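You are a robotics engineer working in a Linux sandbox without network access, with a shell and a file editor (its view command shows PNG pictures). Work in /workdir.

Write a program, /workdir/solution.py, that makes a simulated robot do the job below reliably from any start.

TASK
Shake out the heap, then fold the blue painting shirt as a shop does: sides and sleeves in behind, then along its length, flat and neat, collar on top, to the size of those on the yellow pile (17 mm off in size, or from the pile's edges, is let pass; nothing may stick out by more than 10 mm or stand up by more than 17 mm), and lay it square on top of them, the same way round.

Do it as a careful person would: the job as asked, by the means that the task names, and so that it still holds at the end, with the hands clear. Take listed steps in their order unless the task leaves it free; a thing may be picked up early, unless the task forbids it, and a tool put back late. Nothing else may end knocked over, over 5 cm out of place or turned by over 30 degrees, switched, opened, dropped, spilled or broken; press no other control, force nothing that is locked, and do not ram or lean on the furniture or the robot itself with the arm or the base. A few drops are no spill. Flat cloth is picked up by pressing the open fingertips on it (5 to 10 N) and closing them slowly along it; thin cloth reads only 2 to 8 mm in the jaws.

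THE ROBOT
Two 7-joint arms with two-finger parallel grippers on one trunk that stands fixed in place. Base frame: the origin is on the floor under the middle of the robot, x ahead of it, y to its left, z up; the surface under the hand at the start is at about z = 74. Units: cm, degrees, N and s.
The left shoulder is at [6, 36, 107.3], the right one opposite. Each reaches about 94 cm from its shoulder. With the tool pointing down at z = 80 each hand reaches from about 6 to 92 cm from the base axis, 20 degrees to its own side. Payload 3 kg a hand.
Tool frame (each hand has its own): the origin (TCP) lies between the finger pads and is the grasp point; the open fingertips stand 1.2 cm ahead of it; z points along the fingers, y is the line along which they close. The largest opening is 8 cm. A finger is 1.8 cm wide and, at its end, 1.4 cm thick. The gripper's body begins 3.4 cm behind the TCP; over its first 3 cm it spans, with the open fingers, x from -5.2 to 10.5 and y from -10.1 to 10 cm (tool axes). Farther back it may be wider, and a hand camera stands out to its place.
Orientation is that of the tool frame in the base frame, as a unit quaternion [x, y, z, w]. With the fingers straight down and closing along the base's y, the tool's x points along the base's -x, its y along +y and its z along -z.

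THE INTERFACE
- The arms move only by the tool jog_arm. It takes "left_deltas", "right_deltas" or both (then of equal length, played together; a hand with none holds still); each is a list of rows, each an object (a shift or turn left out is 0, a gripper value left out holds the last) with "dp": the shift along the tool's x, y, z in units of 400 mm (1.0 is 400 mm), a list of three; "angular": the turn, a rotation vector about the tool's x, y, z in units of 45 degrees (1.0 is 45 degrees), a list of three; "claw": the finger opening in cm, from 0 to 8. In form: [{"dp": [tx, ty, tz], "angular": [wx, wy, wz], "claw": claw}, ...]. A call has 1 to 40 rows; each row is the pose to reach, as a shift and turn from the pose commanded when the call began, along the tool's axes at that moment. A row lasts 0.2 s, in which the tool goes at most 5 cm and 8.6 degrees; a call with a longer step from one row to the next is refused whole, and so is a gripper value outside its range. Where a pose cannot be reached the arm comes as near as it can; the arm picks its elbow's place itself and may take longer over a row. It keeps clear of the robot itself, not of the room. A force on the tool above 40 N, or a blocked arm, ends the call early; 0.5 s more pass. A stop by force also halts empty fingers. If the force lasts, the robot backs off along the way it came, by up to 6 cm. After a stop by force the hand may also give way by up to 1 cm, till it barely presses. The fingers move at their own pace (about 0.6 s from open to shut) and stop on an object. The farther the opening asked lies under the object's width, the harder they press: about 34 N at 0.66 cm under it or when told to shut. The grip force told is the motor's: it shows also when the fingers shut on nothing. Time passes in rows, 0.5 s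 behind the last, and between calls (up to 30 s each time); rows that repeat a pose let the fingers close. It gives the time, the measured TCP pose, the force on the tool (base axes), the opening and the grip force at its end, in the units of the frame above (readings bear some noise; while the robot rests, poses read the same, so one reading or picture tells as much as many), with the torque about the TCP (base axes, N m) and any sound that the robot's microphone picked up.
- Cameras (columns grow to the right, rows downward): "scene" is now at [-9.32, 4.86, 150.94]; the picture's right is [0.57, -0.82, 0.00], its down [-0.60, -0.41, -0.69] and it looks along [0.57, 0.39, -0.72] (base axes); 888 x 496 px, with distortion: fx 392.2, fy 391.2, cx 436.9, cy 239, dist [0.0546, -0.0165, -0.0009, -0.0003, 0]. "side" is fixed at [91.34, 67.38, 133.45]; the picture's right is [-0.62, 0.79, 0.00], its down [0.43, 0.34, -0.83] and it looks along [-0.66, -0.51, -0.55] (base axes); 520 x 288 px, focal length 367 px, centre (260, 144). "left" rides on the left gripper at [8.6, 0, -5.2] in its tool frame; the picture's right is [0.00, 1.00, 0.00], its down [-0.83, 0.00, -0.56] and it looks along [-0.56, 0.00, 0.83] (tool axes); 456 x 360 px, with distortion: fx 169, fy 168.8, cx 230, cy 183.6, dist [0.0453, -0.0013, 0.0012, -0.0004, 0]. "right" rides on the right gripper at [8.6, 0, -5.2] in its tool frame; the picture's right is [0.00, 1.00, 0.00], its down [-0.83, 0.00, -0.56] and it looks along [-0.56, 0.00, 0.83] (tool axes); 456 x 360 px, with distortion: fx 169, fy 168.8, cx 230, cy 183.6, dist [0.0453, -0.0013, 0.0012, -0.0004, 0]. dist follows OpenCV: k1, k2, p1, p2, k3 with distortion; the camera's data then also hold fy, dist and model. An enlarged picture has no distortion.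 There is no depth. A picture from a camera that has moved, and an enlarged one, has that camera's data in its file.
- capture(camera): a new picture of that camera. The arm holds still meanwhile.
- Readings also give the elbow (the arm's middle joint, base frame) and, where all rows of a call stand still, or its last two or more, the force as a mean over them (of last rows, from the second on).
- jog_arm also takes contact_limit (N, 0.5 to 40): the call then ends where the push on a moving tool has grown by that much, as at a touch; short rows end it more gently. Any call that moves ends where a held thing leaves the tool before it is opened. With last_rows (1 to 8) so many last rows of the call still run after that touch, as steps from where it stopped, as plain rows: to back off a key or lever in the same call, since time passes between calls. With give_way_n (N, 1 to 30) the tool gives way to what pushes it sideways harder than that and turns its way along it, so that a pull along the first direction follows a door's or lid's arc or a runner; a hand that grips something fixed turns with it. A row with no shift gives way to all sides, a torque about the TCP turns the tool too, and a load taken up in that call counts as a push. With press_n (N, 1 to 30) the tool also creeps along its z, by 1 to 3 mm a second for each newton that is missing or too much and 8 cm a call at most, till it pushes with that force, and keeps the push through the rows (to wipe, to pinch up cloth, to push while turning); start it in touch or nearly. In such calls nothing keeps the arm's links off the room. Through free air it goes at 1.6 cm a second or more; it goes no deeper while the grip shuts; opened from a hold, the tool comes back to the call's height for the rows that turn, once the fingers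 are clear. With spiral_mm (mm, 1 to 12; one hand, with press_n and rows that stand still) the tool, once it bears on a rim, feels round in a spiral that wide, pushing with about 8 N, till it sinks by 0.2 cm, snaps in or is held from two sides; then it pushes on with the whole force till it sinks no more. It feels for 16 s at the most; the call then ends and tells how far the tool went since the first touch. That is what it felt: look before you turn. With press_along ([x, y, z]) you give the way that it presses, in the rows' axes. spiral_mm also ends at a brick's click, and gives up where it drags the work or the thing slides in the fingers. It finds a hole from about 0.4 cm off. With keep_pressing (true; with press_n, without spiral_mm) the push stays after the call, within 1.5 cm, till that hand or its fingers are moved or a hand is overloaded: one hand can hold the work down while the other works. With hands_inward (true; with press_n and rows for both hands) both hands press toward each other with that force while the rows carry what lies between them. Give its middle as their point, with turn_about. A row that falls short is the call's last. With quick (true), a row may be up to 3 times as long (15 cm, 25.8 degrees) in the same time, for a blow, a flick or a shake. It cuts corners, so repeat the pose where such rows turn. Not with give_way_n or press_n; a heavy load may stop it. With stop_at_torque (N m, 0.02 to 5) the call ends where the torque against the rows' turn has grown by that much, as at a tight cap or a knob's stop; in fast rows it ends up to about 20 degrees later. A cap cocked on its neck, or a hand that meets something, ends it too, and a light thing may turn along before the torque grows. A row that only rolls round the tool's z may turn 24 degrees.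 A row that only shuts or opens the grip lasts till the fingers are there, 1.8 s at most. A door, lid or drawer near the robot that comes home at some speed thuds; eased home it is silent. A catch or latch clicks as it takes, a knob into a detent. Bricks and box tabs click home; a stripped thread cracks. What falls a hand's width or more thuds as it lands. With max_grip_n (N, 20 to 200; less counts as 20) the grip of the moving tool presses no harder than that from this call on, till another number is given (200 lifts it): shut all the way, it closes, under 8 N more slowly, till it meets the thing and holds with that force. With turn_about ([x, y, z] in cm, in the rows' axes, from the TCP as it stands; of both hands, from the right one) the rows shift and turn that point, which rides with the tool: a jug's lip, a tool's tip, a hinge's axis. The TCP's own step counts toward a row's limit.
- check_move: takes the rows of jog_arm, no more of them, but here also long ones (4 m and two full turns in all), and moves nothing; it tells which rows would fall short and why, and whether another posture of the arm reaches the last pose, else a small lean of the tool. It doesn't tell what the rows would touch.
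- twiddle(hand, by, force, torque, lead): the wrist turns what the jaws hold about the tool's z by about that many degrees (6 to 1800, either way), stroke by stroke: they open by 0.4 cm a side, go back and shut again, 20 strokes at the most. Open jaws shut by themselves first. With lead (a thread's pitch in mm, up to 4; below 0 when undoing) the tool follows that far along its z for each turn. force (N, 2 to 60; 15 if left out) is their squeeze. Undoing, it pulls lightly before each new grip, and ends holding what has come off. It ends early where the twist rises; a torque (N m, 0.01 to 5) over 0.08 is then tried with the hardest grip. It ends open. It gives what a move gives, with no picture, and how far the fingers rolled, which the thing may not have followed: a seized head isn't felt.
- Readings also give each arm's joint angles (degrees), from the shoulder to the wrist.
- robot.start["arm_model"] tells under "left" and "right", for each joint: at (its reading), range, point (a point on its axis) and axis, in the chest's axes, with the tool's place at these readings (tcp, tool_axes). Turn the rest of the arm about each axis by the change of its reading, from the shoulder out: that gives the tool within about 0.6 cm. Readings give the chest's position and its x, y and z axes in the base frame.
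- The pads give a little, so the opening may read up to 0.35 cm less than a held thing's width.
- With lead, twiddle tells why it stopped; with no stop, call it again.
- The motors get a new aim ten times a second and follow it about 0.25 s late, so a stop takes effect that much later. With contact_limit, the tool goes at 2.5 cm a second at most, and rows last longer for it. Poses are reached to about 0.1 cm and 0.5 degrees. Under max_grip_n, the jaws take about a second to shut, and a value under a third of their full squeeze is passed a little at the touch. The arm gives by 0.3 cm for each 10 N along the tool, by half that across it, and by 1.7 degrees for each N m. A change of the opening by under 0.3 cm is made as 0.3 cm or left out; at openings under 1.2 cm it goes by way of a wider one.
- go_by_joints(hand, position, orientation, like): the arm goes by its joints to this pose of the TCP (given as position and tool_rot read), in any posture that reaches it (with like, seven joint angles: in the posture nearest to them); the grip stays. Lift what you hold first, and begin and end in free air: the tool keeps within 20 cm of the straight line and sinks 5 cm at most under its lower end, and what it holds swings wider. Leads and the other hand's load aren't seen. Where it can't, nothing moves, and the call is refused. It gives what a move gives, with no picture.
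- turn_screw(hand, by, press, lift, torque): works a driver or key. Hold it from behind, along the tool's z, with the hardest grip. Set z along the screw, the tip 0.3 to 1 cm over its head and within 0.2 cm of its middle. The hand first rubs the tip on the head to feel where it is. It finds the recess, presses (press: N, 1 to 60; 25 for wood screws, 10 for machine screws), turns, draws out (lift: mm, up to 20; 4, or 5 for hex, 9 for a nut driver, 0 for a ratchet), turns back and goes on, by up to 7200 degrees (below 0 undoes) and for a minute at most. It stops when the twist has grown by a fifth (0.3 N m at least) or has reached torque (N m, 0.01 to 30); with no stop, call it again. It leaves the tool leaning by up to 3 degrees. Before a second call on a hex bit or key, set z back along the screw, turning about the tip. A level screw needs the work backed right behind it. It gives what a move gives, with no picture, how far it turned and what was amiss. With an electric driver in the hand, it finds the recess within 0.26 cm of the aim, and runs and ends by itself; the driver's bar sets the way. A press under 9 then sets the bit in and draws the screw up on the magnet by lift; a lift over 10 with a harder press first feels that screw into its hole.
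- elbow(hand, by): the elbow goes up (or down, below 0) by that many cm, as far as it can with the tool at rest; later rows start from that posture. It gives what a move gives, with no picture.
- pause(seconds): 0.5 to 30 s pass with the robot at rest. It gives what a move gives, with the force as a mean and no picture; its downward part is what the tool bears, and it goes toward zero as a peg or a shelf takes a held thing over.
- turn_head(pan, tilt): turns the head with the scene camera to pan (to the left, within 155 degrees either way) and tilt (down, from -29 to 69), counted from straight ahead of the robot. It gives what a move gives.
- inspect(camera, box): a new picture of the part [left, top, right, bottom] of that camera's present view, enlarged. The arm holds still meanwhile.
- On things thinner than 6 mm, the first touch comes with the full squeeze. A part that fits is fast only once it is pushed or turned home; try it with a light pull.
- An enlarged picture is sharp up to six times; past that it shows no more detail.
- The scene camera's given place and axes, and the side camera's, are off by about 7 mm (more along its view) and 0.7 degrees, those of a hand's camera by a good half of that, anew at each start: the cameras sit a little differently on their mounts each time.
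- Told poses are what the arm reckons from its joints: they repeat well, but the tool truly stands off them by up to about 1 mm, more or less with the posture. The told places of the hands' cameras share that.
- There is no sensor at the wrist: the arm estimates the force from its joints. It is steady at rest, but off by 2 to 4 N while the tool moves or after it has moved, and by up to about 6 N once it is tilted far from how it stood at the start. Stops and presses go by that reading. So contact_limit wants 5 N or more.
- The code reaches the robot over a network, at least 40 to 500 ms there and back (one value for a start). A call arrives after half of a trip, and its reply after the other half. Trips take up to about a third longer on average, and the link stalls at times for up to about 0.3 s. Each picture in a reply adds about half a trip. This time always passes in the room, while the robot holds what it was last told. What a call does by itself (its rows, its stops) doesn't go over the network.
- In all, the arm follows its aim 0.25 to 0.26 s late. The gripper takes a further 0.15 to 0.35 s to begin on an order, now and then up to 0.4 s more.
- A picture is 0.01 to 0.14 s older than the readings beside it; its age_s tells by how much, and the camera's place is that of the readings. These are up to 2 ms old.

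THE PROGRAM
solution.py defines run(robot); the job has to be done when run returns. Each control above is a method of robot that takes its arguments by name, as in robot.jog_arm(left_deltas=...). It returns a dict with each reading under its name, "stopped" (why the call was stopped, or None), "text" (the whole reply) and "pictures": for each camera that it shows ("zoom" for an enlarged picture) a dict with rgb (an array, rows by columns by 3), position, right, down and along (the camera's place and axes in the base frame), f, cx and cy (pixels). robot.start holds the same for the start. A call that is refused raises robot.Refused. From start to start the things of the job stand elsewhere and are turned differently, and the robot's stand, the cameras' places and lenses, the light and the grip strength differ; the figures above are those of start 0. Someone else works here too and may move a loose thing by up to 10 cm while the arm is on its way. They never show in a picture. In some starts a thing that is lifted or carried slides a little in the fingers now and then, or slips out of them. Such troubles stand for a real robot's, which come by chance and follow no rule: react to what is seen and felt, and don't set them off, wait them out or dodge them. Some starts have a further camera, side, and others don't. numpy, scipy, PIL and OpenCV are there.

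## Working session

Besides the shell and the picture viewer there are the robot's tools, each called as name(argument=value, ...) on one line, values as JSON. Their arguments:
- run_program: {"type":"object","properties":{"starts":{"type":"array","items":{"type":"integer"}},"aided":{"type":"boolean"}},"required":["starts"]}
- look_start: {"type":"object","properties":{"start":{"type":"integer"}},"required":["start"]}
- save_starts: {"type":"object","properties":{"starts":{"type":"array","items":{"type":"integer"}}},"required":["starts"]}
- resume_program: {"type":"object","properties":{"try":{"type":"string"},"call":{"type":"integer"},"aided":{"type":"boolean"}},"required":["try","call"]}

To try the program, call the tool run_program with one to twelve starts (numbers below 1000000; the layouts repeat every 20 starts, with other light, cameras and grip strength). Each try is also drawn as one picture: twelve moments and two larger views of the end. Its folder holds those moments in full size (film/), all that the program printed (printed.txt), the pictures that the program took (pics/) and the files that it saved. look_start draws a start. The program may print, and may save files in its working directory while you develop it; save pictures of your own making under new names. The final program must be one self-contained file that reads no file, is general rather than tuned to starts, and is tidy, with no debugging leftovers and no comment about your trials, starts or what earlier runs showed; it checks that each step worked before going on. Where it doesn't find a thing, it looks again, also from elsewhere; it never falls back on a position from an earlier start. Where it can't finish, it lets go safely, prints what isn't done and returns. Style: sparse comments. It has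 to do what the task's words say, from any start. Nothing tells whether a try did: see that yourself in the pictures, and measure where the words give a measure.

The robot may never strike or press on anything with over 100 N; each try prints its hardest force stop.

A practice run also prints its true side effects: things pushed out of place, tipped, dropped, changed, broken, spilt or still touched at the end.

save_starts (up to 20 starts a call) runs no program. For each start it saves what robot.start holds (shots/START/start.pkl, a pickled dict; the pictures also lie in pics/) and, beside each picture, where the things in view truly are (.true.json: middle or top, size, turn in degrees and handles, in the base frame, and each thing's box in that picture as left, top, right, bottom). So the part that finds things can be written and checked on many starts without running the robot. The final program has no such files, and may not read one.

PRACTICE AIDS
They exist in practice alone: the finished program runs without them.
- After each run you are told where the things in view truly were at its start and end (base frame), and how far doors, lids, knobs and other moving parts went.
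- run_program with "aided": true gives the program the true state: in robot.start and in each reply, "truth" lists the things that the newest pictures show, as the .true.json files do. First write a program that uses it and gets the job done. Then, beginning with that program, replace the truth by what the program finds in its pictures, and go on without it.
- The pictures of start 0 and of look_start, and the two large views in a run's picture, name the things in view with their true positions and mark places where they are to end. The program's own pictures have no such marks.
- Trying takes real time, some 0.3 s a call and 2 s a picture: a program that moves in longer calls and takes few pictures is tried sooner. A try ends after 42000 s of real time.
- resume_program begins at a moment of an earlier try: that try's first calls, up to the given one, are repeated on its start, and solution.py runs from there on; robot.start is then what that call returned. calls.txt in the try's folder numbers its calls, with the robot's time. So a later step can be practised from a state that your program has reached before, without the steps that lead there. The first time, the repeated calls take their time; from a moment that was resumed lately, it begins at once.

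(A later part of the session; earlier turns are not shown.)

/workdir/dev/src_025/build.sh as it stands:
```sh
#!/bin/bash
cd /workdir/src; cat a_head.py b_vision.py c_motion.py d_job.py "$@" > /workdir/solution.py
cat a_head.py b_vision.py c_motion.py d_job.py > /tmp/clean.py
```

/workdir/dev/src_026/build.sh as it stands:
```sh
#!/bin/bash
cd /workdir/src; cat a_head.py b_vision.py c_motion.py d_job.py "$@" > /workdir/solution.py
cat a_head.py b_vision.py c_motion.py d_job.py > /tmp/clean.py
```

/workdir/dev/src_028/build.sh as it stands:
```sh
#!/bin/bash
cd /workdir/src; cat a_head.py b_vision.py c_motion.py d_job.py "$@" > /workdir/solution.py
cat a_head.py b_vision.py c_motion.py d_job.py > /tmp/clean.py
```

View /workdir/dev/v.jpg

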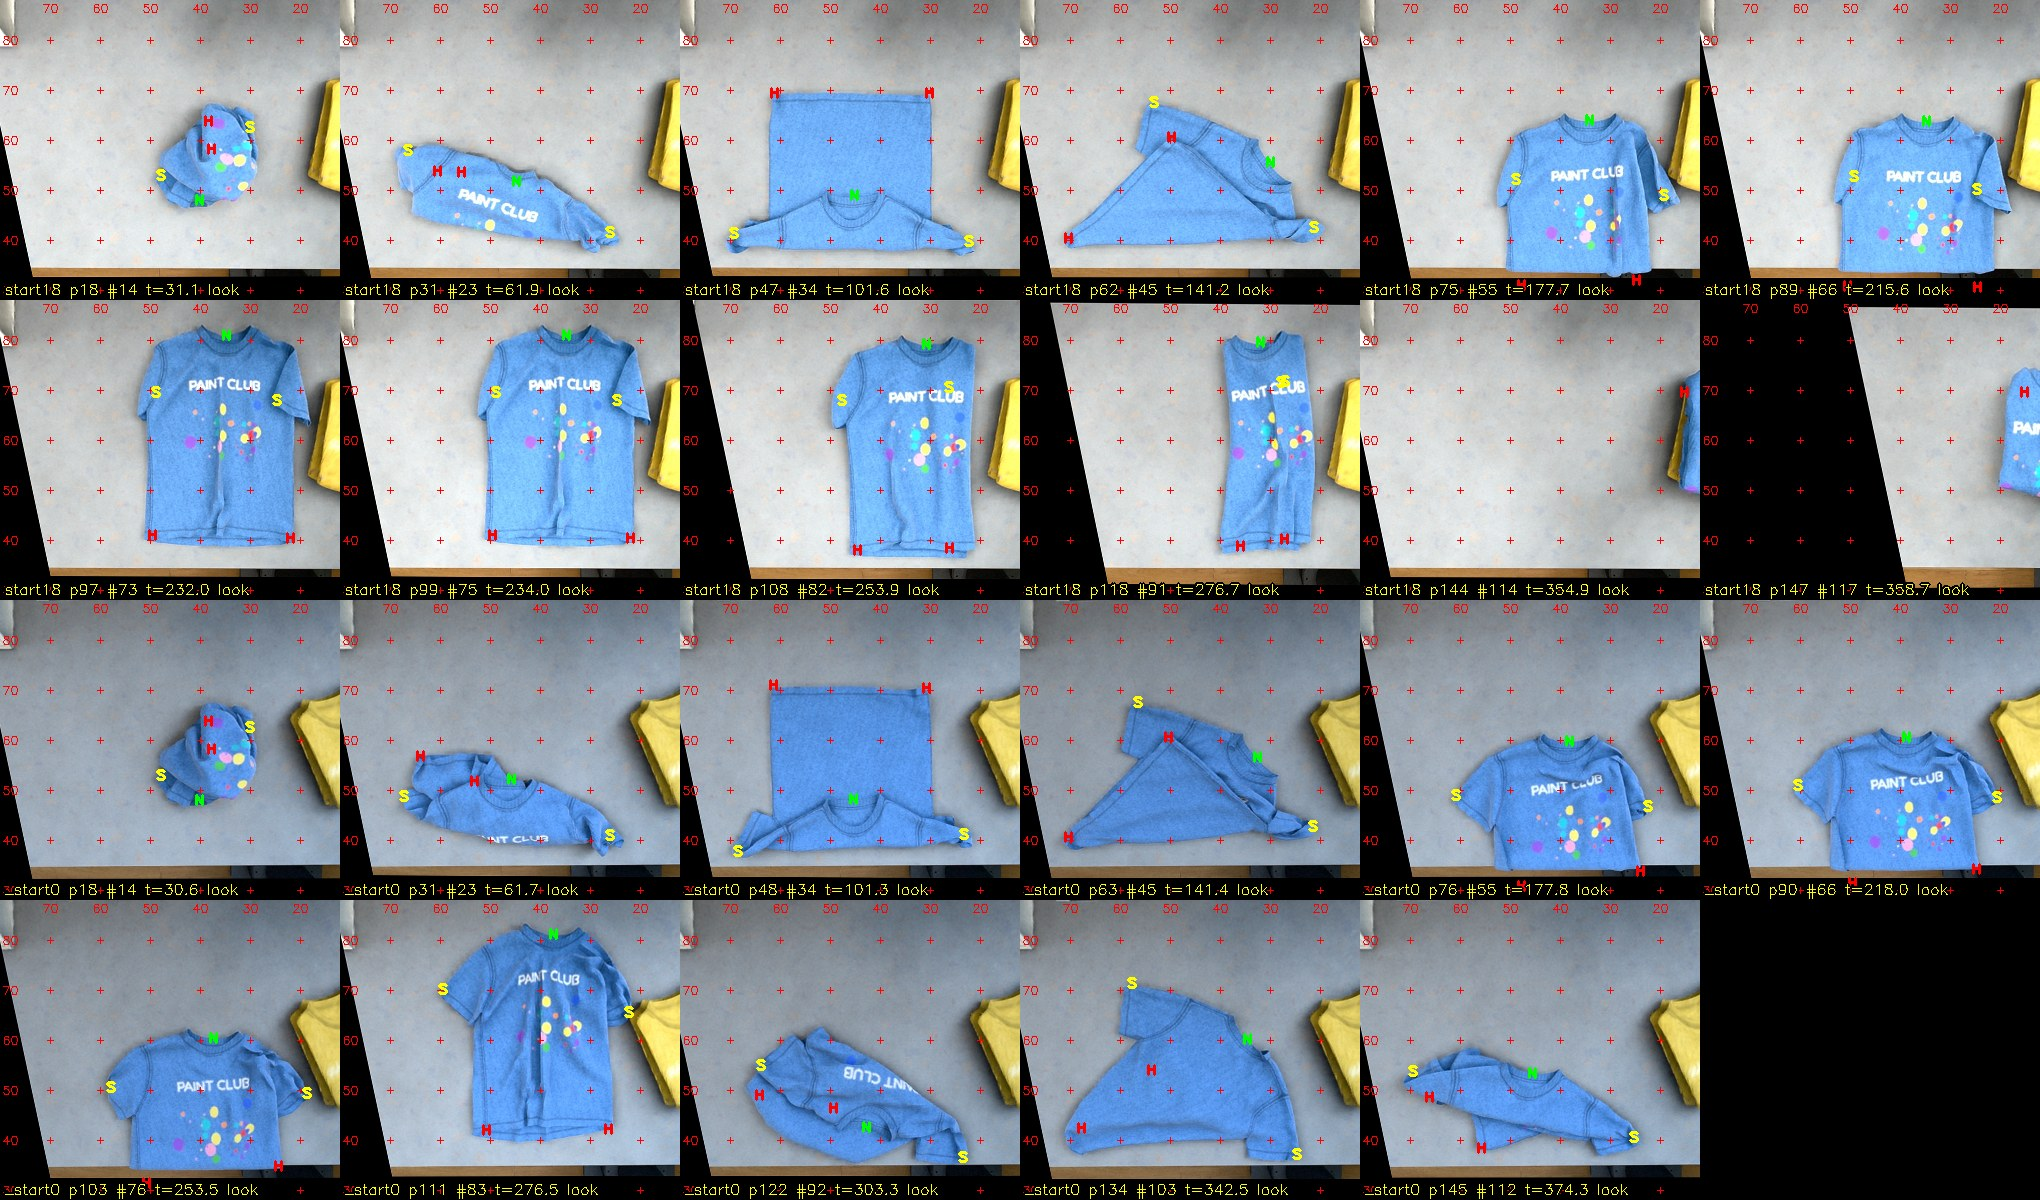

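```bash
cd /workdir/src; ./build.sh; cat v.py; cat /workdir/dev/piles.py | head -30; grep -h -E "creases|area|beyond|Trying|Not done|lies on" /workdir/runs/028_start{19,3,18,0}/printed.txt | cut -c1-150
```

```text
import sys; sys.path.insert(0,'/workdir/dev')
from vis import load,ortho,montage
import glob,cv2,numpy as np
def P(run,n): return load(glob.glob(f'/workdir/runs/{run}/pics/{n:03d}_*.png')[0])
def O(run,n,z=74.3,box=(28,92,8,68),s=8): return ortho(P(run,n),z,*box,s=s)
from piles import P as PL, corners
import os
def NS(r): return sorted(int(f[:3]) for f in os.listdir('/workdir/runs/'+r+'/pics') if f.endswith('png'))
def onpile(r,n,z=79,s=16):
    k=int(r.split('start')[1])%20; c=np.round(PL[k]['centre']).astype(int); box=(c[0]-17,c[0]+17,c[1]-17,c[1]+17)
    im=ortho(P(r,n),z,*box,s=s,grid=False); C=corners(PL[k])
    cv2.polylines(im,[np.c_[(box[3]-C[:,1])*s,(box[1]-C[:,0])*s].astype(np.int32)],True,(255,0,255)); return im
from vis import project
from scipy import ndimage as ndi
def hmap(a,b,c,z0,z1,half=15,s=8):
    box=(int(c[0]-half),int(c[0]+half),int(c[1]-half),int(c[1]+half)); zs=np.arange(z0,z1,.1); S=[]
    def hp(p,z):
        g=ortho(p,z,*box,s=s,grid=False).astype(np.float32).sum(2); g=np.log(g+10); return cv2.GaussianBlur(g,(0,0),.7)-cv2.GaussianBlur(g,(0,0),3)
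    for z in zs:
        A,B=hp(a,z),hp(b,z); G=lambda x:cv2.GaussianBlur(x,(0,0),4.5)
        S.append(G(A*B)/np.sqrt(G(A*A)*G(B*B)+1e-12))
    S=np.array(S); H=zs[S.argmax(0)]; q=S.max(0)
    im=ortho(a,np.median(H[q>.4]),*box,s=s,grid=False); blue=(im[...,2].astype(int)-im[...,0]>40)
    ok=ndi.binary_erosion(blue,iterations=5)&(q>.3); H=ndi.median_filter(H,5)
    col=cv2.applyColorMap(np.clip((H-z0)/(z1-z0)*255,0,255).astype(np.uint8),cv2.COLORMAP_TURBO)[...,::-1].copy(); col[~ok]=im[~ok]//2
    col=cv2.resize(col,None,fx=2,fy=2)
    for i in range(16,H.shape[0],24):
        for j in range(16,H.shape[1],24):
            if ok[i,j]: cv2.putText(col,'%.1f'%(H[i,j]-z0),(2*j-12,2*i+4),0,.4,(0,0,0))
    return col,H[ok]
import json,glob,numpy as np,cv2
from PIL import Image
P={}
for k in range(20):
    best={}
    for f in glob.glob(f'/workdir/shots/{k}/pics/*.true.json'):
        T=json.load(open(f)); T=T if isinstance(T,list) else T.get('things',T)
        for t in T:
            if 'yellow painting' in t['name']: best[round(t['centre'][2])]=t
    P[k]=best[max(best)]
def corners(t,grow=0):
    a=np.radians(t['yaw']); u=np.array([np.cos(a),np.sin(a)]); v=np.array([-u[1],u[0]]); c=np.array(t['centre'][:2])
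    return np.array([c+u*i*(t['size'][0]/2+grow)+v*j*(t['size'][1]/2+grow) for i,j in ((1,1),(1,-1),(-1,-1),(-1,1))])
if __name__=='__main__':
    s=8; im=np.full((90*s,120*s,3),255,np.uint8)
    f=lambda p:np.c_[(90-np.array(p)[...,1].ravel())*s,(110-np.array(p)[...,0].ravel())*s].astype(np.int32)
    for x in range(30,110,10): cv2.line(im,tuple(f([x,90])[0]),tuple(f([x,-30])[0]),(220,220,220)); cv2.putText(im,str(x),tuple(f([x,89])[0]),0,.4,(0,0,0))
    for y in range(-20,90,10): cv2.line(im,tuple(f([20,y])[0]),tuple(f([110,y])[0]),(220,220,220)); cv2.putText(im,str(y),tuple(f([107,y])[0]),0,.4,(0,0,0))
    cv2.line(im,tuple(f([34,90])[0]),tuple(f([34,-30])[0]),(0,0,0))
    for r in (80,86,92): cv2.circle(im,tuple(f([6,-36])[0]),r*s,(0,150,0))
    for k,t in P.items():
        print(k,t['centre'],t['size'],t['yaw']+90); C=corners(t); cv2.polylines(im,[f(C)],True,(200,120,0)); cv2.putText(im,str(k),tuple(f(C[np.argmax(C[:,1])])[0]),0,.4,(255,0,0))
    Image.fromarray(im).save('v.jpg')
#12 t=26.0 r=75 survey/see_pile/feel_height | l [64.5,0.8,79.4] w3.00 F[-1,-1,1] q[-23,25,44] | r [60.0,-28.0,100.0] w7.99 F[0,-1,2] q[-10,0,51] stopp
   area 298 spots 7 collar None loose (np.float64(15.0), False, [7.25, 7.5], [66.0, 43.0], 28)
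   area 604 spots 12 collar None loose (np.float64(15.6), False, [3.75, 8.5], [39.0, 38.0], -183)
   area 1011 spots 12 collar 1.6 loose (np.float64(1.6), True, [8.5, 8.5], [63.0, 32.0], -41)
   area 1211 spots 13 collar 1.2 loose (np.float64(1.2), True, [8.5, 8.5], [71.0, 33.0], 0)
   area 1427 spots 15 collar 1.4 loose (np.float64(1.4), True, [8.5, 8.5], [82.0, 34.0], 2)
   area 1427 spots 15 collar 1.2 loose (np.float64(1.2), True, [8.5, 8.5], [82.0, 34.0], 3)
   beyond [-0.1  0.4  0.3 -0.4]
   beyond [ 0.4  0.6  0.4 -0.6]
The folded shirt lies on the pile.
#12 t=29.6 r=82 survey/see_pile/feel_height | l [63.8,7.6,79.3] w2.98 F[0,-1,1] q[-38,41,44] | r [60.1,-28.0,100.0] w8.00 F[0,1,1] q[-6,1,51] stopped 
   area 294 spots 7 collar None loose (np.float64(15.1), False, [7.25, 7.5], [66.0, 43.0], 30)
   area 610 spots 11 collar None loose None
   area 1025 spots 11 collar 2.2 loose (np.float64(2.2), True, [8.5, 8.5], [62.0, 30.0], -44)
   area 1051 spots 13 collar 1.3 loose (np.float64(1.3), True, [8.5, 8.5], [67.0, 34.0], 2)
   area 1082 spots 14 collar 0.9 loose (np.float64(0.9), True, [8.5, 7.75], [67.0, 34.0], -4)
   creases 6
   area 1335 spots 12 collar 1.9 loose (np.float64(1.9), True, [8.5, 8.5], [82.0, 34.0], 0)
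   area 1338 spots 11 collar 2.2 loose (np.float64(2.2), True, [8.5, 8.5], [82.0, 34.0], 1)
   beyond [ 0.1  0.7  0.3 -0.8]
   beyond [ 0.3  0.6  0.3 -1. ]
The folded shirt lies on the pile.
#12 t=26.8 r=77 survey/see_pile/feel_height | l [60.7,8.2,79.2] w2.99 F[2,-1,0] q[-7,8,32] | r [60.0,-28.1,100.0] w7.99 F[-1,0,0] q[-6,1,51] stopped i
   area 306 spots 6 collar None loose (np.float64(14.8), False, [4.0, 8.0], [47.0, 39.0], -172)
   area 524 spots 4 collar None loose (np.float64(14.8), False, [8.5, 5.25], [51.0, 36.0], -32)
   area 1099 spots 0 collar None loose None
   area 853 spots 0 collar 2.1 loose (np.float64(2.1), True, [7.5, 8.5], [56.0, 29.0], -52)
   area 911 spots 17 collar 1.2 loose (np.float64(1.2), True, [6.5, 8.5], [66.0, 34.0], 0)
   area 937 spots 19 collar 1.5 loose (np.float64(1.5), True, [6.0, 8.5], [65.0, 35.0], -4)
   area 1283 spots 11 collar 4.4 loose (np.float64(4.4), True, [6.25, 8.5], [83.0, 35.0], 0)
   area 1282 spots 13 collar 4.3 loose (np.float64(4.3), True, [6.25, 8.5], [83.0, 35.0], 0)
   beyond [ 0.7  0.9  0.5 -1.9]
   beyond [ 0.8  0.9 -0.  -1.6]
   beyond [ 0.8  0.9 -0.  -1.9]
Trying again, as the folded shirt does not match the pile.
   area 484 spots 8 collar None loose (np.float64(26.1), True, [4.25, 6.75], [75.0, 9.0], -2)
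Not done: the shirt could not be laid out.
#12 t=27.0 r=76 survey/see_pile/feel_height | l [59.0,10.1,79.2] w2.96 F[-2,-1,0] q[-8,9,30] | r [60.0,-28.0,100.0] w8.00 F[1,2,0] q[-14,1,52] stopped
   area 301 spots 6 collar None loose (np.float64(12.2), False, [4.25, 7.5], [48.0, 38.0], -170)
   area 510 spots 0 collar None loose (np.float64(16.9), True, [8.5, 8.5], [55.0, 46.0], -32)
#28 t=86.4 r=1256 spread/pull_taut | l [68.6,66.4,117.6] w0.40 F[-1,-4,-2] q[-33,16,90] | r [60.0,19.0,117.6] w0.29 F[-1,4,-2] q[-6,6,74] stopped in r
   area 1130 spots 0 collar None loose None
   area 814 spots 1 collar 3.6 loose (np.float64(3.6), True, [6.75, 8.5], [57.0, 32.0], -49)
   area 804 spots 13 collar 1.7 loose (np.float64(1.7), True, [7.0, 8.5], [61.0, 38.0], -1)
   area 858 spots 15 collar 2.0 loose (np.float64(2.0), True, [8.5, 8.5], [62.0, 39.0], -3)
   creases 26
   area 875 spots 13 collar 2.5 loose (np.float64(2.5), False, [8.5, 8.5], [62.0, 38.0], -3)
   area 1212 spots 12 collar 4.9 loose (np.float64(4.9), False, [8.5, 8.5], [83.0, 38.0], -4)
   area 723 spots 1 collar 6.9 loose (np.float64(6.9), False, [3.75, 5.75], [58.0, 61.0], 40)
   area 1037 spots 0 collar 3.7 loose (np.float64(3.7), False, [8.5, 8.5], [61.0, 34.0], -45)
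   area 532 spots 0 collar None loose (np.float64(13.2), True, [8.5, 8.5], [55.0, 45.0], -8)
Not done: the shirt could not be laid out.
```

```bash
cd /workdir/src; cat mock3.py; cat /workdir/runs/028_start3/printed.txt | cut -c1-190 | head -130
```

```text
"""Closed-loop mock with my rough cloth model: python3 mock3.py flags seeds...  (v verbose, f stop when flat, p pictures)"""
import sys,os; os.environ['OPENBLAS_NUM_THREADS']='1'; sys.path.insert(0,'/workdir/dev/sur')
from cloth import Cloth
from mock2 import *
from vis import montage
import io,contextlib,traceback
cv2.setNumThreads(1)
class Done(BaseException): pass
def where():
    f,n=sys._getframe(1),[]
    while f:
        if f.f_code.co_filename.endswith('solution.py'): n.append(f.f_code.co_name)
        f=f.f_back
    return n
class Phys(Mock):
    def __init__(s,seed,verbose=False,miss=.05):
        Mock.__init__(s,seed%20,verbose=verbose); s.rng=r=np.random.default_rng(seed); s.miss=miss; s.c=c=Cloth(bend=r.choice([4000,8000])); s.ims=[]; s.acts=[]
        t=PILES[s.k]; f=t['yaw']+90; c.pile=(np.array(t['centre'][:2]),np.array([U(f),U(f+90)])); I=np.eye(3); a=r.uniform(0,360)
        c.put(np.c_[(c.V+(0,21))@np.array([U(a),U(a+90)])+(58,42),np.full(c.n,125)]); i=r.integers(c.n); c.grab('x',[i],[[0,0,0]],(c.x[i].copy(),I))
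        c.go(1.5,{'x':(np.array([58,42,128.]),I)}); c.go(1)
        for z in range(120,78,-6): c.go(.25,{'x':(np.r_[(58,42)+5*U(z*15),z],I)})
        c.drop('x'); c.go(1)
        s.sp=[]
        for p in SPOTS:
            t=np.argmin(np.linalg.norm(c.V[c.T].mean(1)-(p[0],-p[1]),axis=1)); s.sp.append(t)
    def where(s): return where()
    def pose(s,h): x,R,_,_=s.arm[h].fk(s.arm[h].q); return x,R
    def ground(s,p):
        c,ax=s.c.pile; return 78.2 if (np.abs(ax@(p[:2]-c))<(11.4,9.4)).all() else 74
    def jog_arm(s,left_deltas=None,right_deltas=None,quick=False,press_n=None,contact_limit=None,**kw):
        rows={h:r for h,r in (('left',left_deltas),('right',right_deltas)) if r}; c=s.c; wh=where(); tag='/'.join(w for w in wh[::-1] if w not in('run','work','jog','move','stage'))
        n=len(next(iter(rows.values()))); assert 1<=n<=40 and all(len(r)==n for r in rows.values()),n
        o={h:s.pose(h) for h in rows}; last={h:(np.zeros(3),Rot.identity()) for h in rows}; worst={}; gap=99; stopped=None; f0=dict(c.force); top=0
        if press_n:
            for h in rows:
                x,R=o[h]; low=x[2]-np.abs(R[2])@(.9,s.w[h]/2+1.4,1.2); o[h]=(x+R[:,2]*(low-s.ground(x)-.15)/-R[2,2],R)
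        for i in range(n):
            dt=.2
            for h,r in rows.items():
                a=s.arm[h]; dp=np.array(r[i].get('dp',[0,0,0]))*40; dr=Rot.from_rotvec(np.array(r[i].get('angular',[0,0,0]))*np.pi/4); m=3 if quick else 1
                assert np.linalg.norm(dp-last[h][0])<=5*m and np.degrees((last[h][1].inv()*dr).magnitude())<=8.6*m,(h,i,dp,last[h][0])
                if contact_limit: dt=max(dt,np.linalg.norm(dp-last[h][0])/2.5)
                last[h]=(dp,dr); a.q,e,an=a.ik(o[h][0]+o[h][1]@dp,Rot.from_matrix(o[h][1])*dr,it=25)
                if e>.3 or an>1.5: worst[h]=max(worst.get(h,(0,)),(round(float(e),1),round(float(an),1),i,np.degrees(a.q).round().tolist()))
                if 'claw' in r[i]:
                    w=r[i]['claw']; assert 0<=w<=8; s.w[h]=w
                    if w>1 and h in c.held: c.drop(h)
                    if w==0:
                        x,R=s.pose(h); l=(c.x-x)@R; d=np.hypot(l[:,0],l[:,1]); ids=np.nonzero((d<max(1.35,d.min()+.01))&(d<1.7)&(np.abs(l[:,2])<4))[0]
                        if len(ids) and s.rng.random()>s.miss: c.grab(h,ids,l[ids]*(1,1,0)+(0,0,.7),(x,R)); s.w[h]=.3
                        s.acts.append((h[0],np.round(c.V[ids].mean(0)).astype(int).tolist() if h in c.held else None))
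            c.go(dt,{h:s.pose(h) for h in rows if h in c.held}); s.t+=.45 if press_n else dt
            top=max([top]+[np.linalg.norm(f) for f in c.force.values()])
            if i%3==2 or i==n-1: gap=min(gap,s.gap())
            if contact_limit:
                if any(np.linalg.norm(c.force[h]-f0[h])>contact_limit/3 for h in c.held) or any(not c.held and s.pose(h)[0][2]<s.ground(s.pose(h)[0])+1.3 for h in rows): stopped='touch'; break
        c.go(.7); s.t+=.7+bool(press_n)*1.3
        if worst: s.warn.append(f'SHORT {tag} {worst}')
        if gap<0: s.warn.append(f'GAP {tag} {gap:.1f}')
        if top>5: s.warn.append(f'PULL {tag} {top:.1f}')
        st=s.state(); st['stopped']=stopped
        [s.acts.append(w) for w in wh if w in ('trail','spread','lay_by_shoulders','tug','fold_behind','lay_on_pile','nudge') and w not in s.acts[-1:] and press_n is None and c.held and 'release' not in wh]
        if s.v: print(f'{s.t:6.1f} {tag:45s} n={n} gap={gap:.0f}',np.round(st['left_position'],1),np.round(st['right_position'],1),stopped or '')
        return st
    def shot(s,camera,box=None):
        s.poly=np.array([(0,0),(0,.1),(.1,0)],float); wh=s.where; s.where=lambda:[]; p=Mock.shot(s,camera,box); s.where=wh; c=s.c; im=p['rgb']
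        true=dict(p,position=p['position']+(s.err[0]*p['right']+s.err[1]*p['down'])*(camera in s.arm)); uv=(project(true,c.x)*16).astype(np.int32)
        for t in c.T: cv2.fillConvexPoly(im,uv[t],(75,125,195),cv2.LINE_8,4)
        for t in s.sp:
            X=c.x[c.T[t]]
            if np.cross(X[1]-X[0],X[2]-X[0])@(p['position']-X[0])>0: cv2.fillConvexPoly(im,uv[c.T[t]],(230,220,100),cv2.LINE_8,4)
        if {'see_shirt','see_result'}&set(where()):
            s.ims.append((c.top(4),f'{s.t:.0f}')); s.acts.append(f'|{len(s.ims)-1}')
        return p
if __name__=='__main__':
    fl=sys.argv[1]; src=open(os.environ.get('SOL','/tmp/clean.py')).read(); ims=[]; labs=[]; T=[]
    for k in sys.argv[2:]:
        g={}; exec(compile(src,'solution.py','exec'),g); m=Phys(int(k),'v' in fl); out=io.StringIO()
        def face(col):
            c=m.c; k=np.argsort(np.linalg.norm(c.V[c.T].mean(1)-(0,-4),axis=1))[:8]; X=c.x[c.T[k]]
            return bool(np.cross(X[:,1]-X[:,0],X[:,2]-X[:,0])[:,2].sum()>0 and np.linalg.norm(X.mean((0,1))[:2]-col.middle)<8)
        g['Collar'].face_up=property(face)
        g['Job'].is_creased=lambda j,s,c:m.rng.random()<.5
        if 'f' in fl:
            def stop(*a,**k): raise Done
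            g['Job'].fold_behind=stop
        with contextlib.redirect_stdout(sys.stdout if 'v' in fl else out):
            try: g['run'](m)
            except Done: print('flat')
            except Exception: print(traceback.format_exc())
        print('== seed',k,'time',round(m.t),' '.join(a if isinstance(a,str) else f'{a[0]}{a[1]}'.replace(' ','') for a in m.acts).replace('|','\n   ' if 'l' in fl else '|')); T.append(round(m.t))
        print('   ',out.getvalue().replace('Trying again, as ','').replace('\n',' / ')[:1500])
        if 'w' in fl: [print('   ',w[:200]) for w in m.warn[:12]]
        for j,(im,t) in enumerate(m.ims[:16]): ims.append(im); labs.append(f'{k}:{j} t={t}')
        sys.stdout.flush()
    print('times',T,'mean',np.mean(T))
    if 'p' in fl: montage(ims[:56],7,labels=labs,out='/workdir/dev/m%s.jpg'%sys.argv[2])
#1 t=1.4 r=3 turn_head | l [34.9,46.8,104.0] w8.00 F[0,0,0] q[-19,-15,63] | r [57.2,1.0,106.1] w8.00 F[0,0,0] q[5,-1,65] 
#2 t=6.5 r=14 survey/look | l [47.2,43.0,112.2] w8.00 F[-2,0,0] q[-43,-35,60] | r [59.5,-23.5,101.2] w8.00 F[0,2,2] q[-4,0,53] 
#3 t=8.5 r=19 survey/look | l [50.6,42.0,114.2] w8.00 F[-1,-1,0] q[-48,-42,60] | r [60.0,-28.0,100.0] w8.00 F[0,0,1] q[-6,0,52] 
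  #4 inspect left survey/look
     truth corners=[[47.6,40.4,75.1],[62.4,28.9,74.8],[67.9,38.5,74.3],[57.0,49.1,74.9]] own_corners=[[51.3,39.5,74.2],[56.8,40.1,74.1],[62.0,30.1,74.1],[52.4,47.8,74.1]] neck=[67.0,37.6,74.
#5 t=14.1 r=32 survey/look | l [60.0,42.0,114.4] w8.00 F[0,-2,0] q[-51,2,83] | r [60.0,-28.0,100.1] w8.00 F[0,0,1] q[-6,1,51] 
#6 t=16.4 r=39 survey/look | l [63.4,42.0,114.3] w8.00 F[-1,-2,0] q[-56,15,101] | r [60.0,-28.0,99.9] w8.00 F[0,1,1] q[-6,0,52] 
  #7 inspect left survey/look
     truth corners=[[47.6,40.4,75.1],[62.4,28.9,74.8],[67.9,38.5,74.3],[57.0,49.1,74.9]] own_corners=[[51.3,39.5,74.2],[56.8,40.1,74.1],[62.0,30.1,74.1],[52.4,47.8,74.1]] neck=[67.0,37.6,74.
  #8 capture left survey/see_pile/search
     truth corners=[[47.6,40.4,75.1],[62.4,28.9,74.8],[67.9,38.5,74.3],[57.0,49.1,74.9]] own_corners=[[51.3,39.5,74.2],[56.8,40.1,74.1],[62.0,30.1,74.1],[52.4,47.8,74.1]] neck=[67.0,37.6,74.
#9 t=21.6 r=56 survey/see_pile/look | l [69.0,10.2,102.3] w8.00 F[-1,-1,2] q[-40,31,99] | r [60.0,-28.0,100.0] w8.00 F[0,1,0] q[-6,1,51] 
  #10 inspect left survey/see_pile/look
     truth corners=[[47.6,40.4,75.1],[62.4,28.9,74.8],[67.9,38.5,74.3],[57.0,49.1,74.9]] own_corners=[[51.3,39.5,74.2],[56.8,40.1,74.1],[62.0,30.1,74.1],[52.4,47.8,74.1]] neck=[67.0,37.6,74.
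#11 t=24.4 r=66 survey/see_pile/feel_height | l [63.8,7.5,85.2] w2.98 F[0,-3,-2] q[-43,39,49] | r [60.1,-28.0,100.0] w8.00 F[0,1,1] q[-6,1,51] 
#12 t=29.6 r=82 survey/see_pile/feel_height | l [63.8,7.6,79.3] w2.98 F[0,-1,1] q[-38,41,44] | r [60.1,-28.0,100.0] w8.00 F[0,1,1] q[-6,1,51] stopped in row 22 (left hand): the force on the 
#13 t=34.2 r=98 see_shirt/look | l [66.6,42.1,114.1] w8.00 F[2,-2,1] q[-55,21,105] | r [60.0,-28.0,100.0] w8.00 F[0,0,1] q[-6,0,51] 
  #14 inspect left see_shirt/look
     truth corners=[[47.6,40.4,75.1],[62.4,28.9,74.8],[67.9,38.5,74.3],[57.0,49.1,74.9]] own_corners=[[51.3,39.5,74.2],[56.8,40.1,74.1],[62.0,30.1,74.1],[52.4,47.8,74.1]] neck=[67.0,37.6,74.
   area 294 spots 7 collar None loose (np.float64(15.1), False, [7.25, 7.5], [66.0, 43.0], 30)
#16 t=39.8 r=161 trail/descend | l [62.3,30.4,77.2] w3.53 F[0,-2,0] q[-39,47,35] | r [60.0,-28.0,100.0] w8.00 F[0,0,1] q[-6,0,51] 
#17 t=49.0 r=463 trail/pinch | l [62.4,30.5,75.6] w0.36 F[0,0,9] q[-37,48,34] | r [60.0,-28.0,100.0] w8.00 F[0,0,1] q[-6,0,51] 
#18 t=53.5 r=556 trail | l [57.4,72.4,130.6] w0.34 F[0,-2,0] q[-62,30,110] | r [60.0,-27.9,100.0] w8.00 F[0,0,-1] q[-6,0,51] 
#19 t=58.6 r=630 trail/shake | l [57.4,72.4,130.4] w0.34 F[0,-2,0] q[-63,30,109] | r [60.0,-28.0,100.0] w8.00 F[0,0,0] q[-6,0,51] 
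#20 t=64.4 r=738 trail | l [41.6,24.0,77.5] w0.34 F[0,-1,0] q[-36,35,35] | r [60.0,-28.0,100.0] w8.00 F[0,1,2] q[-6,0,51] 
#21 t=66.7 r=784 trail/release | l [41.6,24.0,85.4] w4.03 F[1,-1,-2] q[-48,12,42] | r [60.0,-28.0,100.0] w8.00 F[0,1,2] q[-6,0,51] 
#22 t=70.6 r=793 see_shirt/look | l [66.5,42.0,114.2] w8.00 F[0,-3,0] q[-55,21,105] | r [60.0,-28.0,100.0] w8.00 F[0,1,2] q[-6,0,52] 
  #23 inspect left see_shirt/look
     truth corners=[[39.7,23.6,75.1],[42.2,22.5,74.9],[62.8,59.8,75.1],[51.6,71.8,75.2]] own_corners=[[52.1,72.0,74.3],[47.3,53.9,74.5],[41.1,23.4,75.5],[54.2,62.9,74.3]] neck=[44.0,44.8,74.
   area 610 spots 11 collar None loose None
#25 t=78.4 r=830 spread/descend | l [51.6,71.2,76.2] w3.51 F[1,-1,-1] q[-38,49,36] | r [40.8,23.9,76.4] w3.53 F[0,1,1] q[21,-25,42] 
#26 t=85.9 r=1039 spread/pinch | l [51.6,71.1,75.4] w0.34 F[-1,-2,10] q[-37,49,35] | r [40.9,24.0,75.6] w0.38 F[-1,2,9] q[21,-25,42] 
#27 t=91.9 r=1210 spread | l [68.4,66.7,117.7] w0.32 F[0,-2,-1] q[-52,28,93] | r [59.9,18.8,118.0] w0.38 F[0,1,0] q[-2,3,74] 
#28 t=93.4 r=1250 spread/pull_taut | l [68.6,68.2,117.6] w0.32 F[0,-3,0] q[-51,29,94] | r [59.8,18.9,118.0] w0.38 F[0,1,1] q[-2,3,74] 
#29 t=96.7 r=1330 spread/shake | l [68.8,68.2,117.7] w0.29 F[-2,-3,0] q[-51,30,95] | r [59.8,18.9,118.0] w0.38 F[0,3,2] q[0,2,74] 
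  #30 snap scene
#31 t=102.2 r=1465 spread | l [39.8,69.4,77.2] w0.29 F[2,-1,1] q[-42,56,28] | r [40.0,22.7,77.4] w0.38 F[0,1,0] q[-3,3,19] 
#32 t=104.8 r=1515 spread/release | l [39.9,69.4,85.2] w3.99 F[1,-2,1] q[-60,40,34] | r [39.9,22.7,85.3] w3.99 F[1,0,1] q[-4,2,26] 
#33 t=109.2 r=1526 see_shirt/look | l [66.5,41.9,114.2] w8.00 F[2,-1,-1] q[-68,29,108] | r [60.0,-27.8,100.1] w7.98 F[-1,0,1] q[-21,2,52] 
#34 t=112.3 r=1534 go_by_joints | l [66.5,42.0,114.3] w8.00 F[-2,-2,-2] q[-3,-1,102] | r [60.0,-27.8,100.0] w7.98 F[-1,0,1] q[-21,2,52] 
  #35 inspect left see_shirt/look
     truth corners=[[37.2,21.9,75.2],[58.0,26.4,74.2],[71.0,56.6,74.6],[38.2,69.3,74.5]] own_corners=[[40.7,70.4,74.8],[54.8,48.5,74.2],[38.2,22.3,74.5],[71.1,55.4,74.7]] neck=[60.8,31.4,74.
   area 1025 spots 11 collar 2.2 loose (np.float64(2.2), True, [8.5, 8.5], [62.0, 30.0], -44)
#37 t=120.5 r=1579 lay_by_shoulders/descend | l [66.8,42.8,76.3] w3.99 F[1,-2,-1] q[9,-4,36] | r [53.3,26.9,76.1] w3.99 F[0,1,1] q[-4,4,47] 
#38 t=126.0 r=1702 lay_by_shoulders/pinch | l [66.8,42.7,75.5] w0.25 F[0,0,8] q[10,-5,35] | r [53.4,27.1,75.5] w0.36 F[-1,1,10] q[-4,4,47] 
#39 t=129.5 r=1775 lay_by_shoulders | l [56.8,49.1,121.9] w0.25 F[0,-2,0] q[8,8,87] | r [53.8,28.0,122.1] w0.32 F[1,1,-1] q[6,0,66] 
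#40 t=131.9 r=1819 lay_by_shoulders/shake | l [56.8,49.1,121.9] w0.25 F[1,-1,1] q[6,8,87] | r [53.8,27.9,122.1] w0.32 F[0,2,0] q[5,1,66] 
  #41 snap scene
#42 t=139.9 r=1963 lay_by_shoulders | l [62.2,46.8,77.2] w0.25 F[-1,-1,-1] q[4,19,32] | r [62.3,25.6,78.5] w0.32 F[-2,3,-1] q[8,2,37] 
#43 t=142.0 r=1993 lay_by_shoulders/release | l [62.2,46.7,82.2] w4.05 F[1,0,1] q[3,17,36] | r [62.3,25.7,83.7] w4.01 F[-1,2,0] q[9,2,40] 
#44 t=146.5 r=2006 see_shirt/look | l [66.5,38.0,114.3] w8.00 F[-1,-3,-4] q[-3,0,102] | r [59.9,-28.0,100.2] w8.00 F[1,1,2] q[-9,1,52] 
  #45 inspect left see_shirt/look
     truth corners=[[30.6,49.6,64.8],[34.0,21.5,74.1],[68.0,29.2,74.2],[56.9,58.5,74.5]] own_corners=[[30.6,49.6,64.8],[32.7,25.3,64.9],[53.1,22.7,74.6],[57.8,57.8,74.4]] neck=[66.2,34.5,74.
   area 1051 spots 13 collar 1.3 loose (np.float64(1.3), True, [8.5, 8.5], [67.0, 34.0], 2)
#47 t=153.8 r=2030 lay_by_shoulders/descend | l [62.5,46.6,76.2] w3.99 F[0,-2,0] q[3,8,28] | r [62.0,22.4,76.2] w3.99 F[-1,1,1] q[10,-6,57] 
#48 t=163.5 r=2233 lay_by_shoulders/pinch | l [62.6,46.5,75.5] w0.40 F[-1,-1,10] q[4,8,27] | r [62.0,22.6,75.5] w0.42 F[-2,0,9] q[10,-5,58] 
#49 t=166.9 r=2329 lay_by_shoulders | l [57.3,49.0,121.8] w0.25 F[1,-2,0] q[4,8,87] | r [53.6,24.7,122.1] w0.40 F[0,0,2] q[14,-4,73] 
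#50 t=169.3 r=2379 lay_by_shoulders/shake | l [57.3,49.0,121.8] w0.25 F[0,-2,1] q[3,8,87] | r [53.6,24.7,122.1] w0.40 F[1,2,1] q[14,-4,73] 
  #51 snap scene
#52 t=177.1 r=2511 lay_by_shoulders | l [62.6,46.4,77.2] w0.25 F[1,-3,2] q[2,20,34] | r [60.4,22.2,77.2] w0.40 F[0,1,1] q[12,-5,42] 
#53 t=179.4 r=2540 lay_by_shoulders/release | l [62.7,46.4,82.2] w3.95 F[1,-1,-1] q[1,18,39] | r [60.4,22.2,82.1] w3.99 F[1,0,1] q[13,-4,45] 
#54 t=183.9 r=2552 see_shirt/look | l [66.3,37.9,114.2] w7.96 F[1,-1,0] q[-7,1,102] | r [59.9,-27.9,100.2] w8.00 F[0,1,1] q[-1,0,52] 
  #55 inspect left see_shirt/look
     truth corners=[[31.5,52.7,66.9],[31.2,24.2,65.0],[60.5,18.8,74.3],[58.2,57.7,75.0]] own_corners=[[31.4,52.5,65.9],[31.0,24.5,64.0],[51.8,17.6,74.6],[58.2,57.6,74.2]] neck=[65.9,34.1,74.
   area 1082 spots 14 collar 0.9 loose (np.float64(0.9), True, [8.5, 7.75], [67.0, 34.0], -4)
   creases 6
#57 t=190.1 r=2572 tug/descend | l [64.3,34.0,76.2] w3.95 F[1,-3,0] q[4,-4,26] | r [59.9,-27.9,100.1] w8.00 F[1,1,0] q[-1,0,52] 
#58 t=198.4 r=2713 tug/pinch | l [64.4,34.0,75.4] w0.34 F[1,-2,9] q[4,-4,25] | r [59.9,-27.9,100.2] w8.00 F[0,1,0] q[-1,0,52] 
#59 t=200.9 r=2755 tug | l [79.6,34.1,75.5] w0.29 F[-2,-1,5] q[4,-4,47] | r [59.9,-27.9,100.2] w8.00 F[0,1,0] q[-1,0,52] 
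#60 t=203.3 r=2792 tug/release | l [79.6,34.2,81.3] w3.99 F[2,-2,-1] q[5,-4,51] | r [60.0,-27.8,100.2] w8.00 F[0,1,0] q[-1,0,52] 
#61 t=207.8 r=2804 see_shirt/look | l [66.5,37.8,114.3] w7.98 F[1,-2,1] q[-8,2,102] | r [60.0,-28.1,100.0] w8.00 F[1,0,1] q[-1,0,51] 
  #62 inspect left see_shirt/look
     truth corners=[[40.7,52.2,74.2],[39.1,21.9,74.4],[74.9,19.6,74.2],[76.2,49.7,74.4]] own_corners=[[41.1,52.4,75.0],[39.4,22.5,75.2],[65.4,19.0,74.6],[68.9,56.3,74.2]] neck=[80.9,34.4,74.
   area 1335 spots 12 collar 1.9 loose (np.float64(1.9), True, [8.5, 8.5], [82.0, 34.0], 0)
#63 t=210.4 r=2812 fold_first_side/see_shirt/look | l [66.4,38.0,114.3] w7.98 F[-2,-1,0] q[-8,2,102] | r [60.0,-27.9,100.0] w8.00 F[1,-1,0] q[-1,0,51] 
  #64 inspect left fold_first_side/see_shirt/look
     truth corners=[[40.7,52.2,74.2],[39.1,21.9,74.4],[74.9,19.6,74.2],[76.2,49.7,74.4]] own_corners=[[41.1,52.4,75.0],[39.4,22.5,75.2],[65.4,19.0,74.6],[68.9,56.3,74.2]] neck=[80.9,34.4,74.
   area 1338 spots 11 collar 2.2 loose (np.float64(2.2), True, [8.5, 8.5], [82.0, 34.0], 1)
#66 t=217.2 r=2840 fold_first_side/fold_behind/descend | l [78.9,25.8,76.2] w3.99 F[1,-1,0] q[-4,5,47] | r [39.9,28.5,76.6] w5.00 F[2,0,2] q[4,-16,42] 
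#67 t=220.1 r=2908 fold_first_side/fold_behind/pinch | l [79.2,27.3,75.4] w0.44 F[0,-5,10] q[-4,5,46] | r [40.4,30.7,75.5] w0.29 F[1,-4,10] q[4,-16,45] 
#68 t=226.2 r=3029 fold_first_side/fold_behind | l [77.0,22.3,75.9] w0.42 F[2,1,0] q[-4,4,44] | r [37.9,22.6,76.0] w0.27 F[0,1,1] q[3,-17,32] 
#69 t=228.7 r=3076 fold_first_side/fold_behind/release | l [77.0,19.6,83.9] w3.53 F[0,-2,-1] q[-4,4,52] | r [37.8,19.9,84.0] w3.49 F[0,2,1] q[4,-16,35] 
#70 t=233.0 r=3086 fold_second_side/see_shirt/look | l [66.0,32.4,114.2] w8.00 F[1,-2,0] q[-6,3,102] | r [60.0,-28.0,99.9] w7.98 F[0,0,0] q[-8,1,52] 
  #71 inspect left fold_second_side/see_shirt/look
     truth corners=[[38.2,22.0,75.0],[77.7,20.5,74.7],[71.6,52.9,74.5],[40.3,48.8,75.2]] own_corners=[[40.4,47.7,74.9],[38.9,28.4,74.2],[71.7,34.2,74.8],[71.6,52.9,74.5]] neck=[79.5,28.7,74.
#73 t=240.7 r=3129 fold_second_side/fold_behind/descend | l [77.9,36.6,76.2] w3.99 F[0,-1,0] q[-6,7,44] | r [40.4,38.7,76.2] w4.98 F[3,0,0] q[-2,-23,48] 
#74 t=243.6 r=3196 fold_second_side/fold_behind/pinch | l [78.0,35.1,75.4] w0.46 F[-1,2,10] q[-6,7,43] | r [40.7,36.9,75.8] w0.42 F[2,4,11] q[-2,-24,42] 
#75 t=247.9 r=3274 fold_second_side/fold_behind | l [78.2,35.6,76.0] w0.44 F[1,-3,2] q[-5,6,45] | r [40.4,37.1,76.0] w0.40 F[1,-1,5] q[-2,-24,44] 
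#76 t=251.0 r=3311 fold_second_side/fold_behind/release | l [78.4,38.2,83.8] w3.55 F[2,-1,-1] q[-5,5,51] | r [40.6,39.8,83.9] w3.51 F[0,1,-1] q[-1,-22,54] 
#77 t=256.0 r=3322 lay_on_pile/see_pile/look | l [69.6,8.0,102.2] w8.00 F[0,-1,1] q[1,6,96] | r [60.0,-28.0,100.0] w8.00 F[0,0,3] q[-8,1,51] 
  #78 inspect left lay_on_pile/see_pile/look
     truth corners=[[38.4,23.2,74.2],[79.3,21.4,74.5],[80.2,37.0,75.5],[40.3,39.3,75.1]] own_corners=[[40.4,32.6,75.2],[39.7,29.9,74.2],[71.9,35.1,74.8],[73.2,23.4,74.5]] neck=[80.2,29.4,74.
#79 t=260.3 r=3332 lay_on_pile/measure_strip/see_shirt/look | l [65.7,29.3,114.3] w8.00 F[-1,0,1] q[-4,3,101] | r [60.0,-28.1,100.0] w8.00 F[0,1,3] q[-8,1,51] 
  #80 inspect left lay_on_pile/measure_strip/see_shirt/look
     truth corners=[[38.4,23.2,74.2],[79.3,21.4,74.5],[80.2,37.0,75.5],[40.3,39.3,75.1]] own_corners=[[40.4,32.6,75.2],[39.7,29.9,74.2],[71.9,35.1,74.8],[73.2,23.4,74.5]] neck=[80.2,29.4,74.
#82 t=267.4 r=3359 lay_on_pile/descend | l [58.4,34.2,76.4] w7.20 F[-1,-2,2] q[10,38,32] | r [57.8,25.1,76.2] w7.20 F[1,0,2] q[11,-8,52] 
#83 t=276.8 r=3624 lay_on_pile/pinch | l [58.6,34.0,75.9] w0.84 F[0,1,10] q[10,38,30] | r [58.1,25.2,75.7] w0.71 F[1,2,10] q[11,-8,53] 
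#84 t=281.7 r=3781 lay_on_pile | l [75.2,11.9,104.4] w0.78 F[-1,-3,2] q[14,10,27] | r [74.8,2.8,104.2] w0.69 F[2,0,0] q[11,-8,30] 
  #85 snap scene
#86 t=288.4 r=4024 lay_on_pile | l [55.3,12.5,81.2] w0.78 F[1,-1,0] q[55,-138,24] | r [54.9,3.1,81.2] w0.69 F[1,2,0] q[-30,-6,-22] 
  #87 snap scene
#88 t=291.7 r=4127 lay_on_pile | l [51.3,12.7,90.2] w2.98 F[0,-1,3] q[68,-126,15] | r [51.0,3.3,90.2] w2.98 F[1,1,0] q[-42,-1,-15] 
  #89 snap scene
#90 t=298.2 r=4146 square_up/see_result/see_result/look | l [69.5,8.2,102.3] w7.98 F[-2,-1,-1] q[46,-24,99] | r [59.9,-28.0,100.1] w8.00 F[1,0,2] q[-8,0,52] 
  #91 inspect left square_up/see_result/see_result/look
     truth corners=[[52.8,15.1,80.4],[53.1,0.3,79.2],[74.3,0.1,78.9],[74.7,16.3,79.6]] own_corners=[[68.6,9.0,78.7],[69.8,4.3,78.8],[68.0,12.6,80.4],[69.6,3.5,80.6]] neck=[74.5,8.8,78.3] top
   beyond [ 0.1  0.7  0.3 -0.8]
#92 t=308.2 r=4338 square_up/pat | l [69.9,2.1,80.4] w2.96 F[2,-2,2] q[40,-42,56] | r [59.9,-28.0,100.1] w8.00 F[1,0,2] q[-8,0,52] 
#93 t=310.1 r=4364 square_up/pat | l [69.6,2.0,84.0] w2.96 F[0,-1,0] q[41,-40,58] | r [59.9,-28.0,100.1] w8.00 F[1,1,2] q[-8,0,52] 
#94 t=312.4 r=4368 square_up/see_result/see_result/look | l [69.5,8.1,102.4] w8.00 F[1,-2,1] q[46,-24,98] | r [60.0,-28.0,100.0] w8.00 F[1,0,2] q[-8,1,51] 
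  #95 inspect left square_up/see_result/see_result/look
     truth corners=[[52.7,15.3,80.0],[53.2,0.2,78.4],[74.3,0.2,78.6],[74.7,17.6,79.2]] own_corners=[[69.1,9.1,78.4],[70.3,4.4,78.5],[68.4,12.7,80.0],[69.8,3.5,79.6]] neck=[75.1,8.9,78.3] top
   beyond [ 0.3  0.6  0.3 -1. ]
The folded shirt lies on the pile.
front 34.39999999999996 err [-0.46216258  0.83397603] pile [64.01701002  7.6664356 ] -2.1802979 22.947336479657743 19.055591445700742 78.13
#96 t=315.6 r=4375 stereo | l [71.3,3.4,102.6] w8.00 F[0,-2,1] q[40,-28,109] | r [60.0,-28.0,100.0] w8.00 F[1,1,2] q[-8,1,52] 
  #97 inspect left stereo
     truth corners=[[52.7,15.3,80.0],[53.2,0.2,78.4],[74.3,0.2,78.6],[74.7,17.6,79.2]] own_corners=[[69.1,9.1,78.4],[70.3,4.4,78.5],[68.4,12.7,80.0],[69.8,3.5,79.6]] neck=[75.1,8.9,78.3] top
#98 t=318.9 r=4382 stereo | l [72.0,13.5,103.0] w8.00 F[0,-4,-1] q[45,-25,95] | r [60.0,-28.0,100.0] w8.00 F[1,1,2] q[-8,1,51] 
  #99 inspect left stereo
     truth corners=[[52.7,15.3,80.0],[53.2,0.2,78.4],[74.3,0.2,78.6],[74.7,17.6,79.2]] own_corners=[[69.1,9.1,78.4],[70.3,4.4,78.5],[68.4,12.7,80.0],[69.8,3.5,79.6]] neck=[75.1,8.9,78.3] top
```

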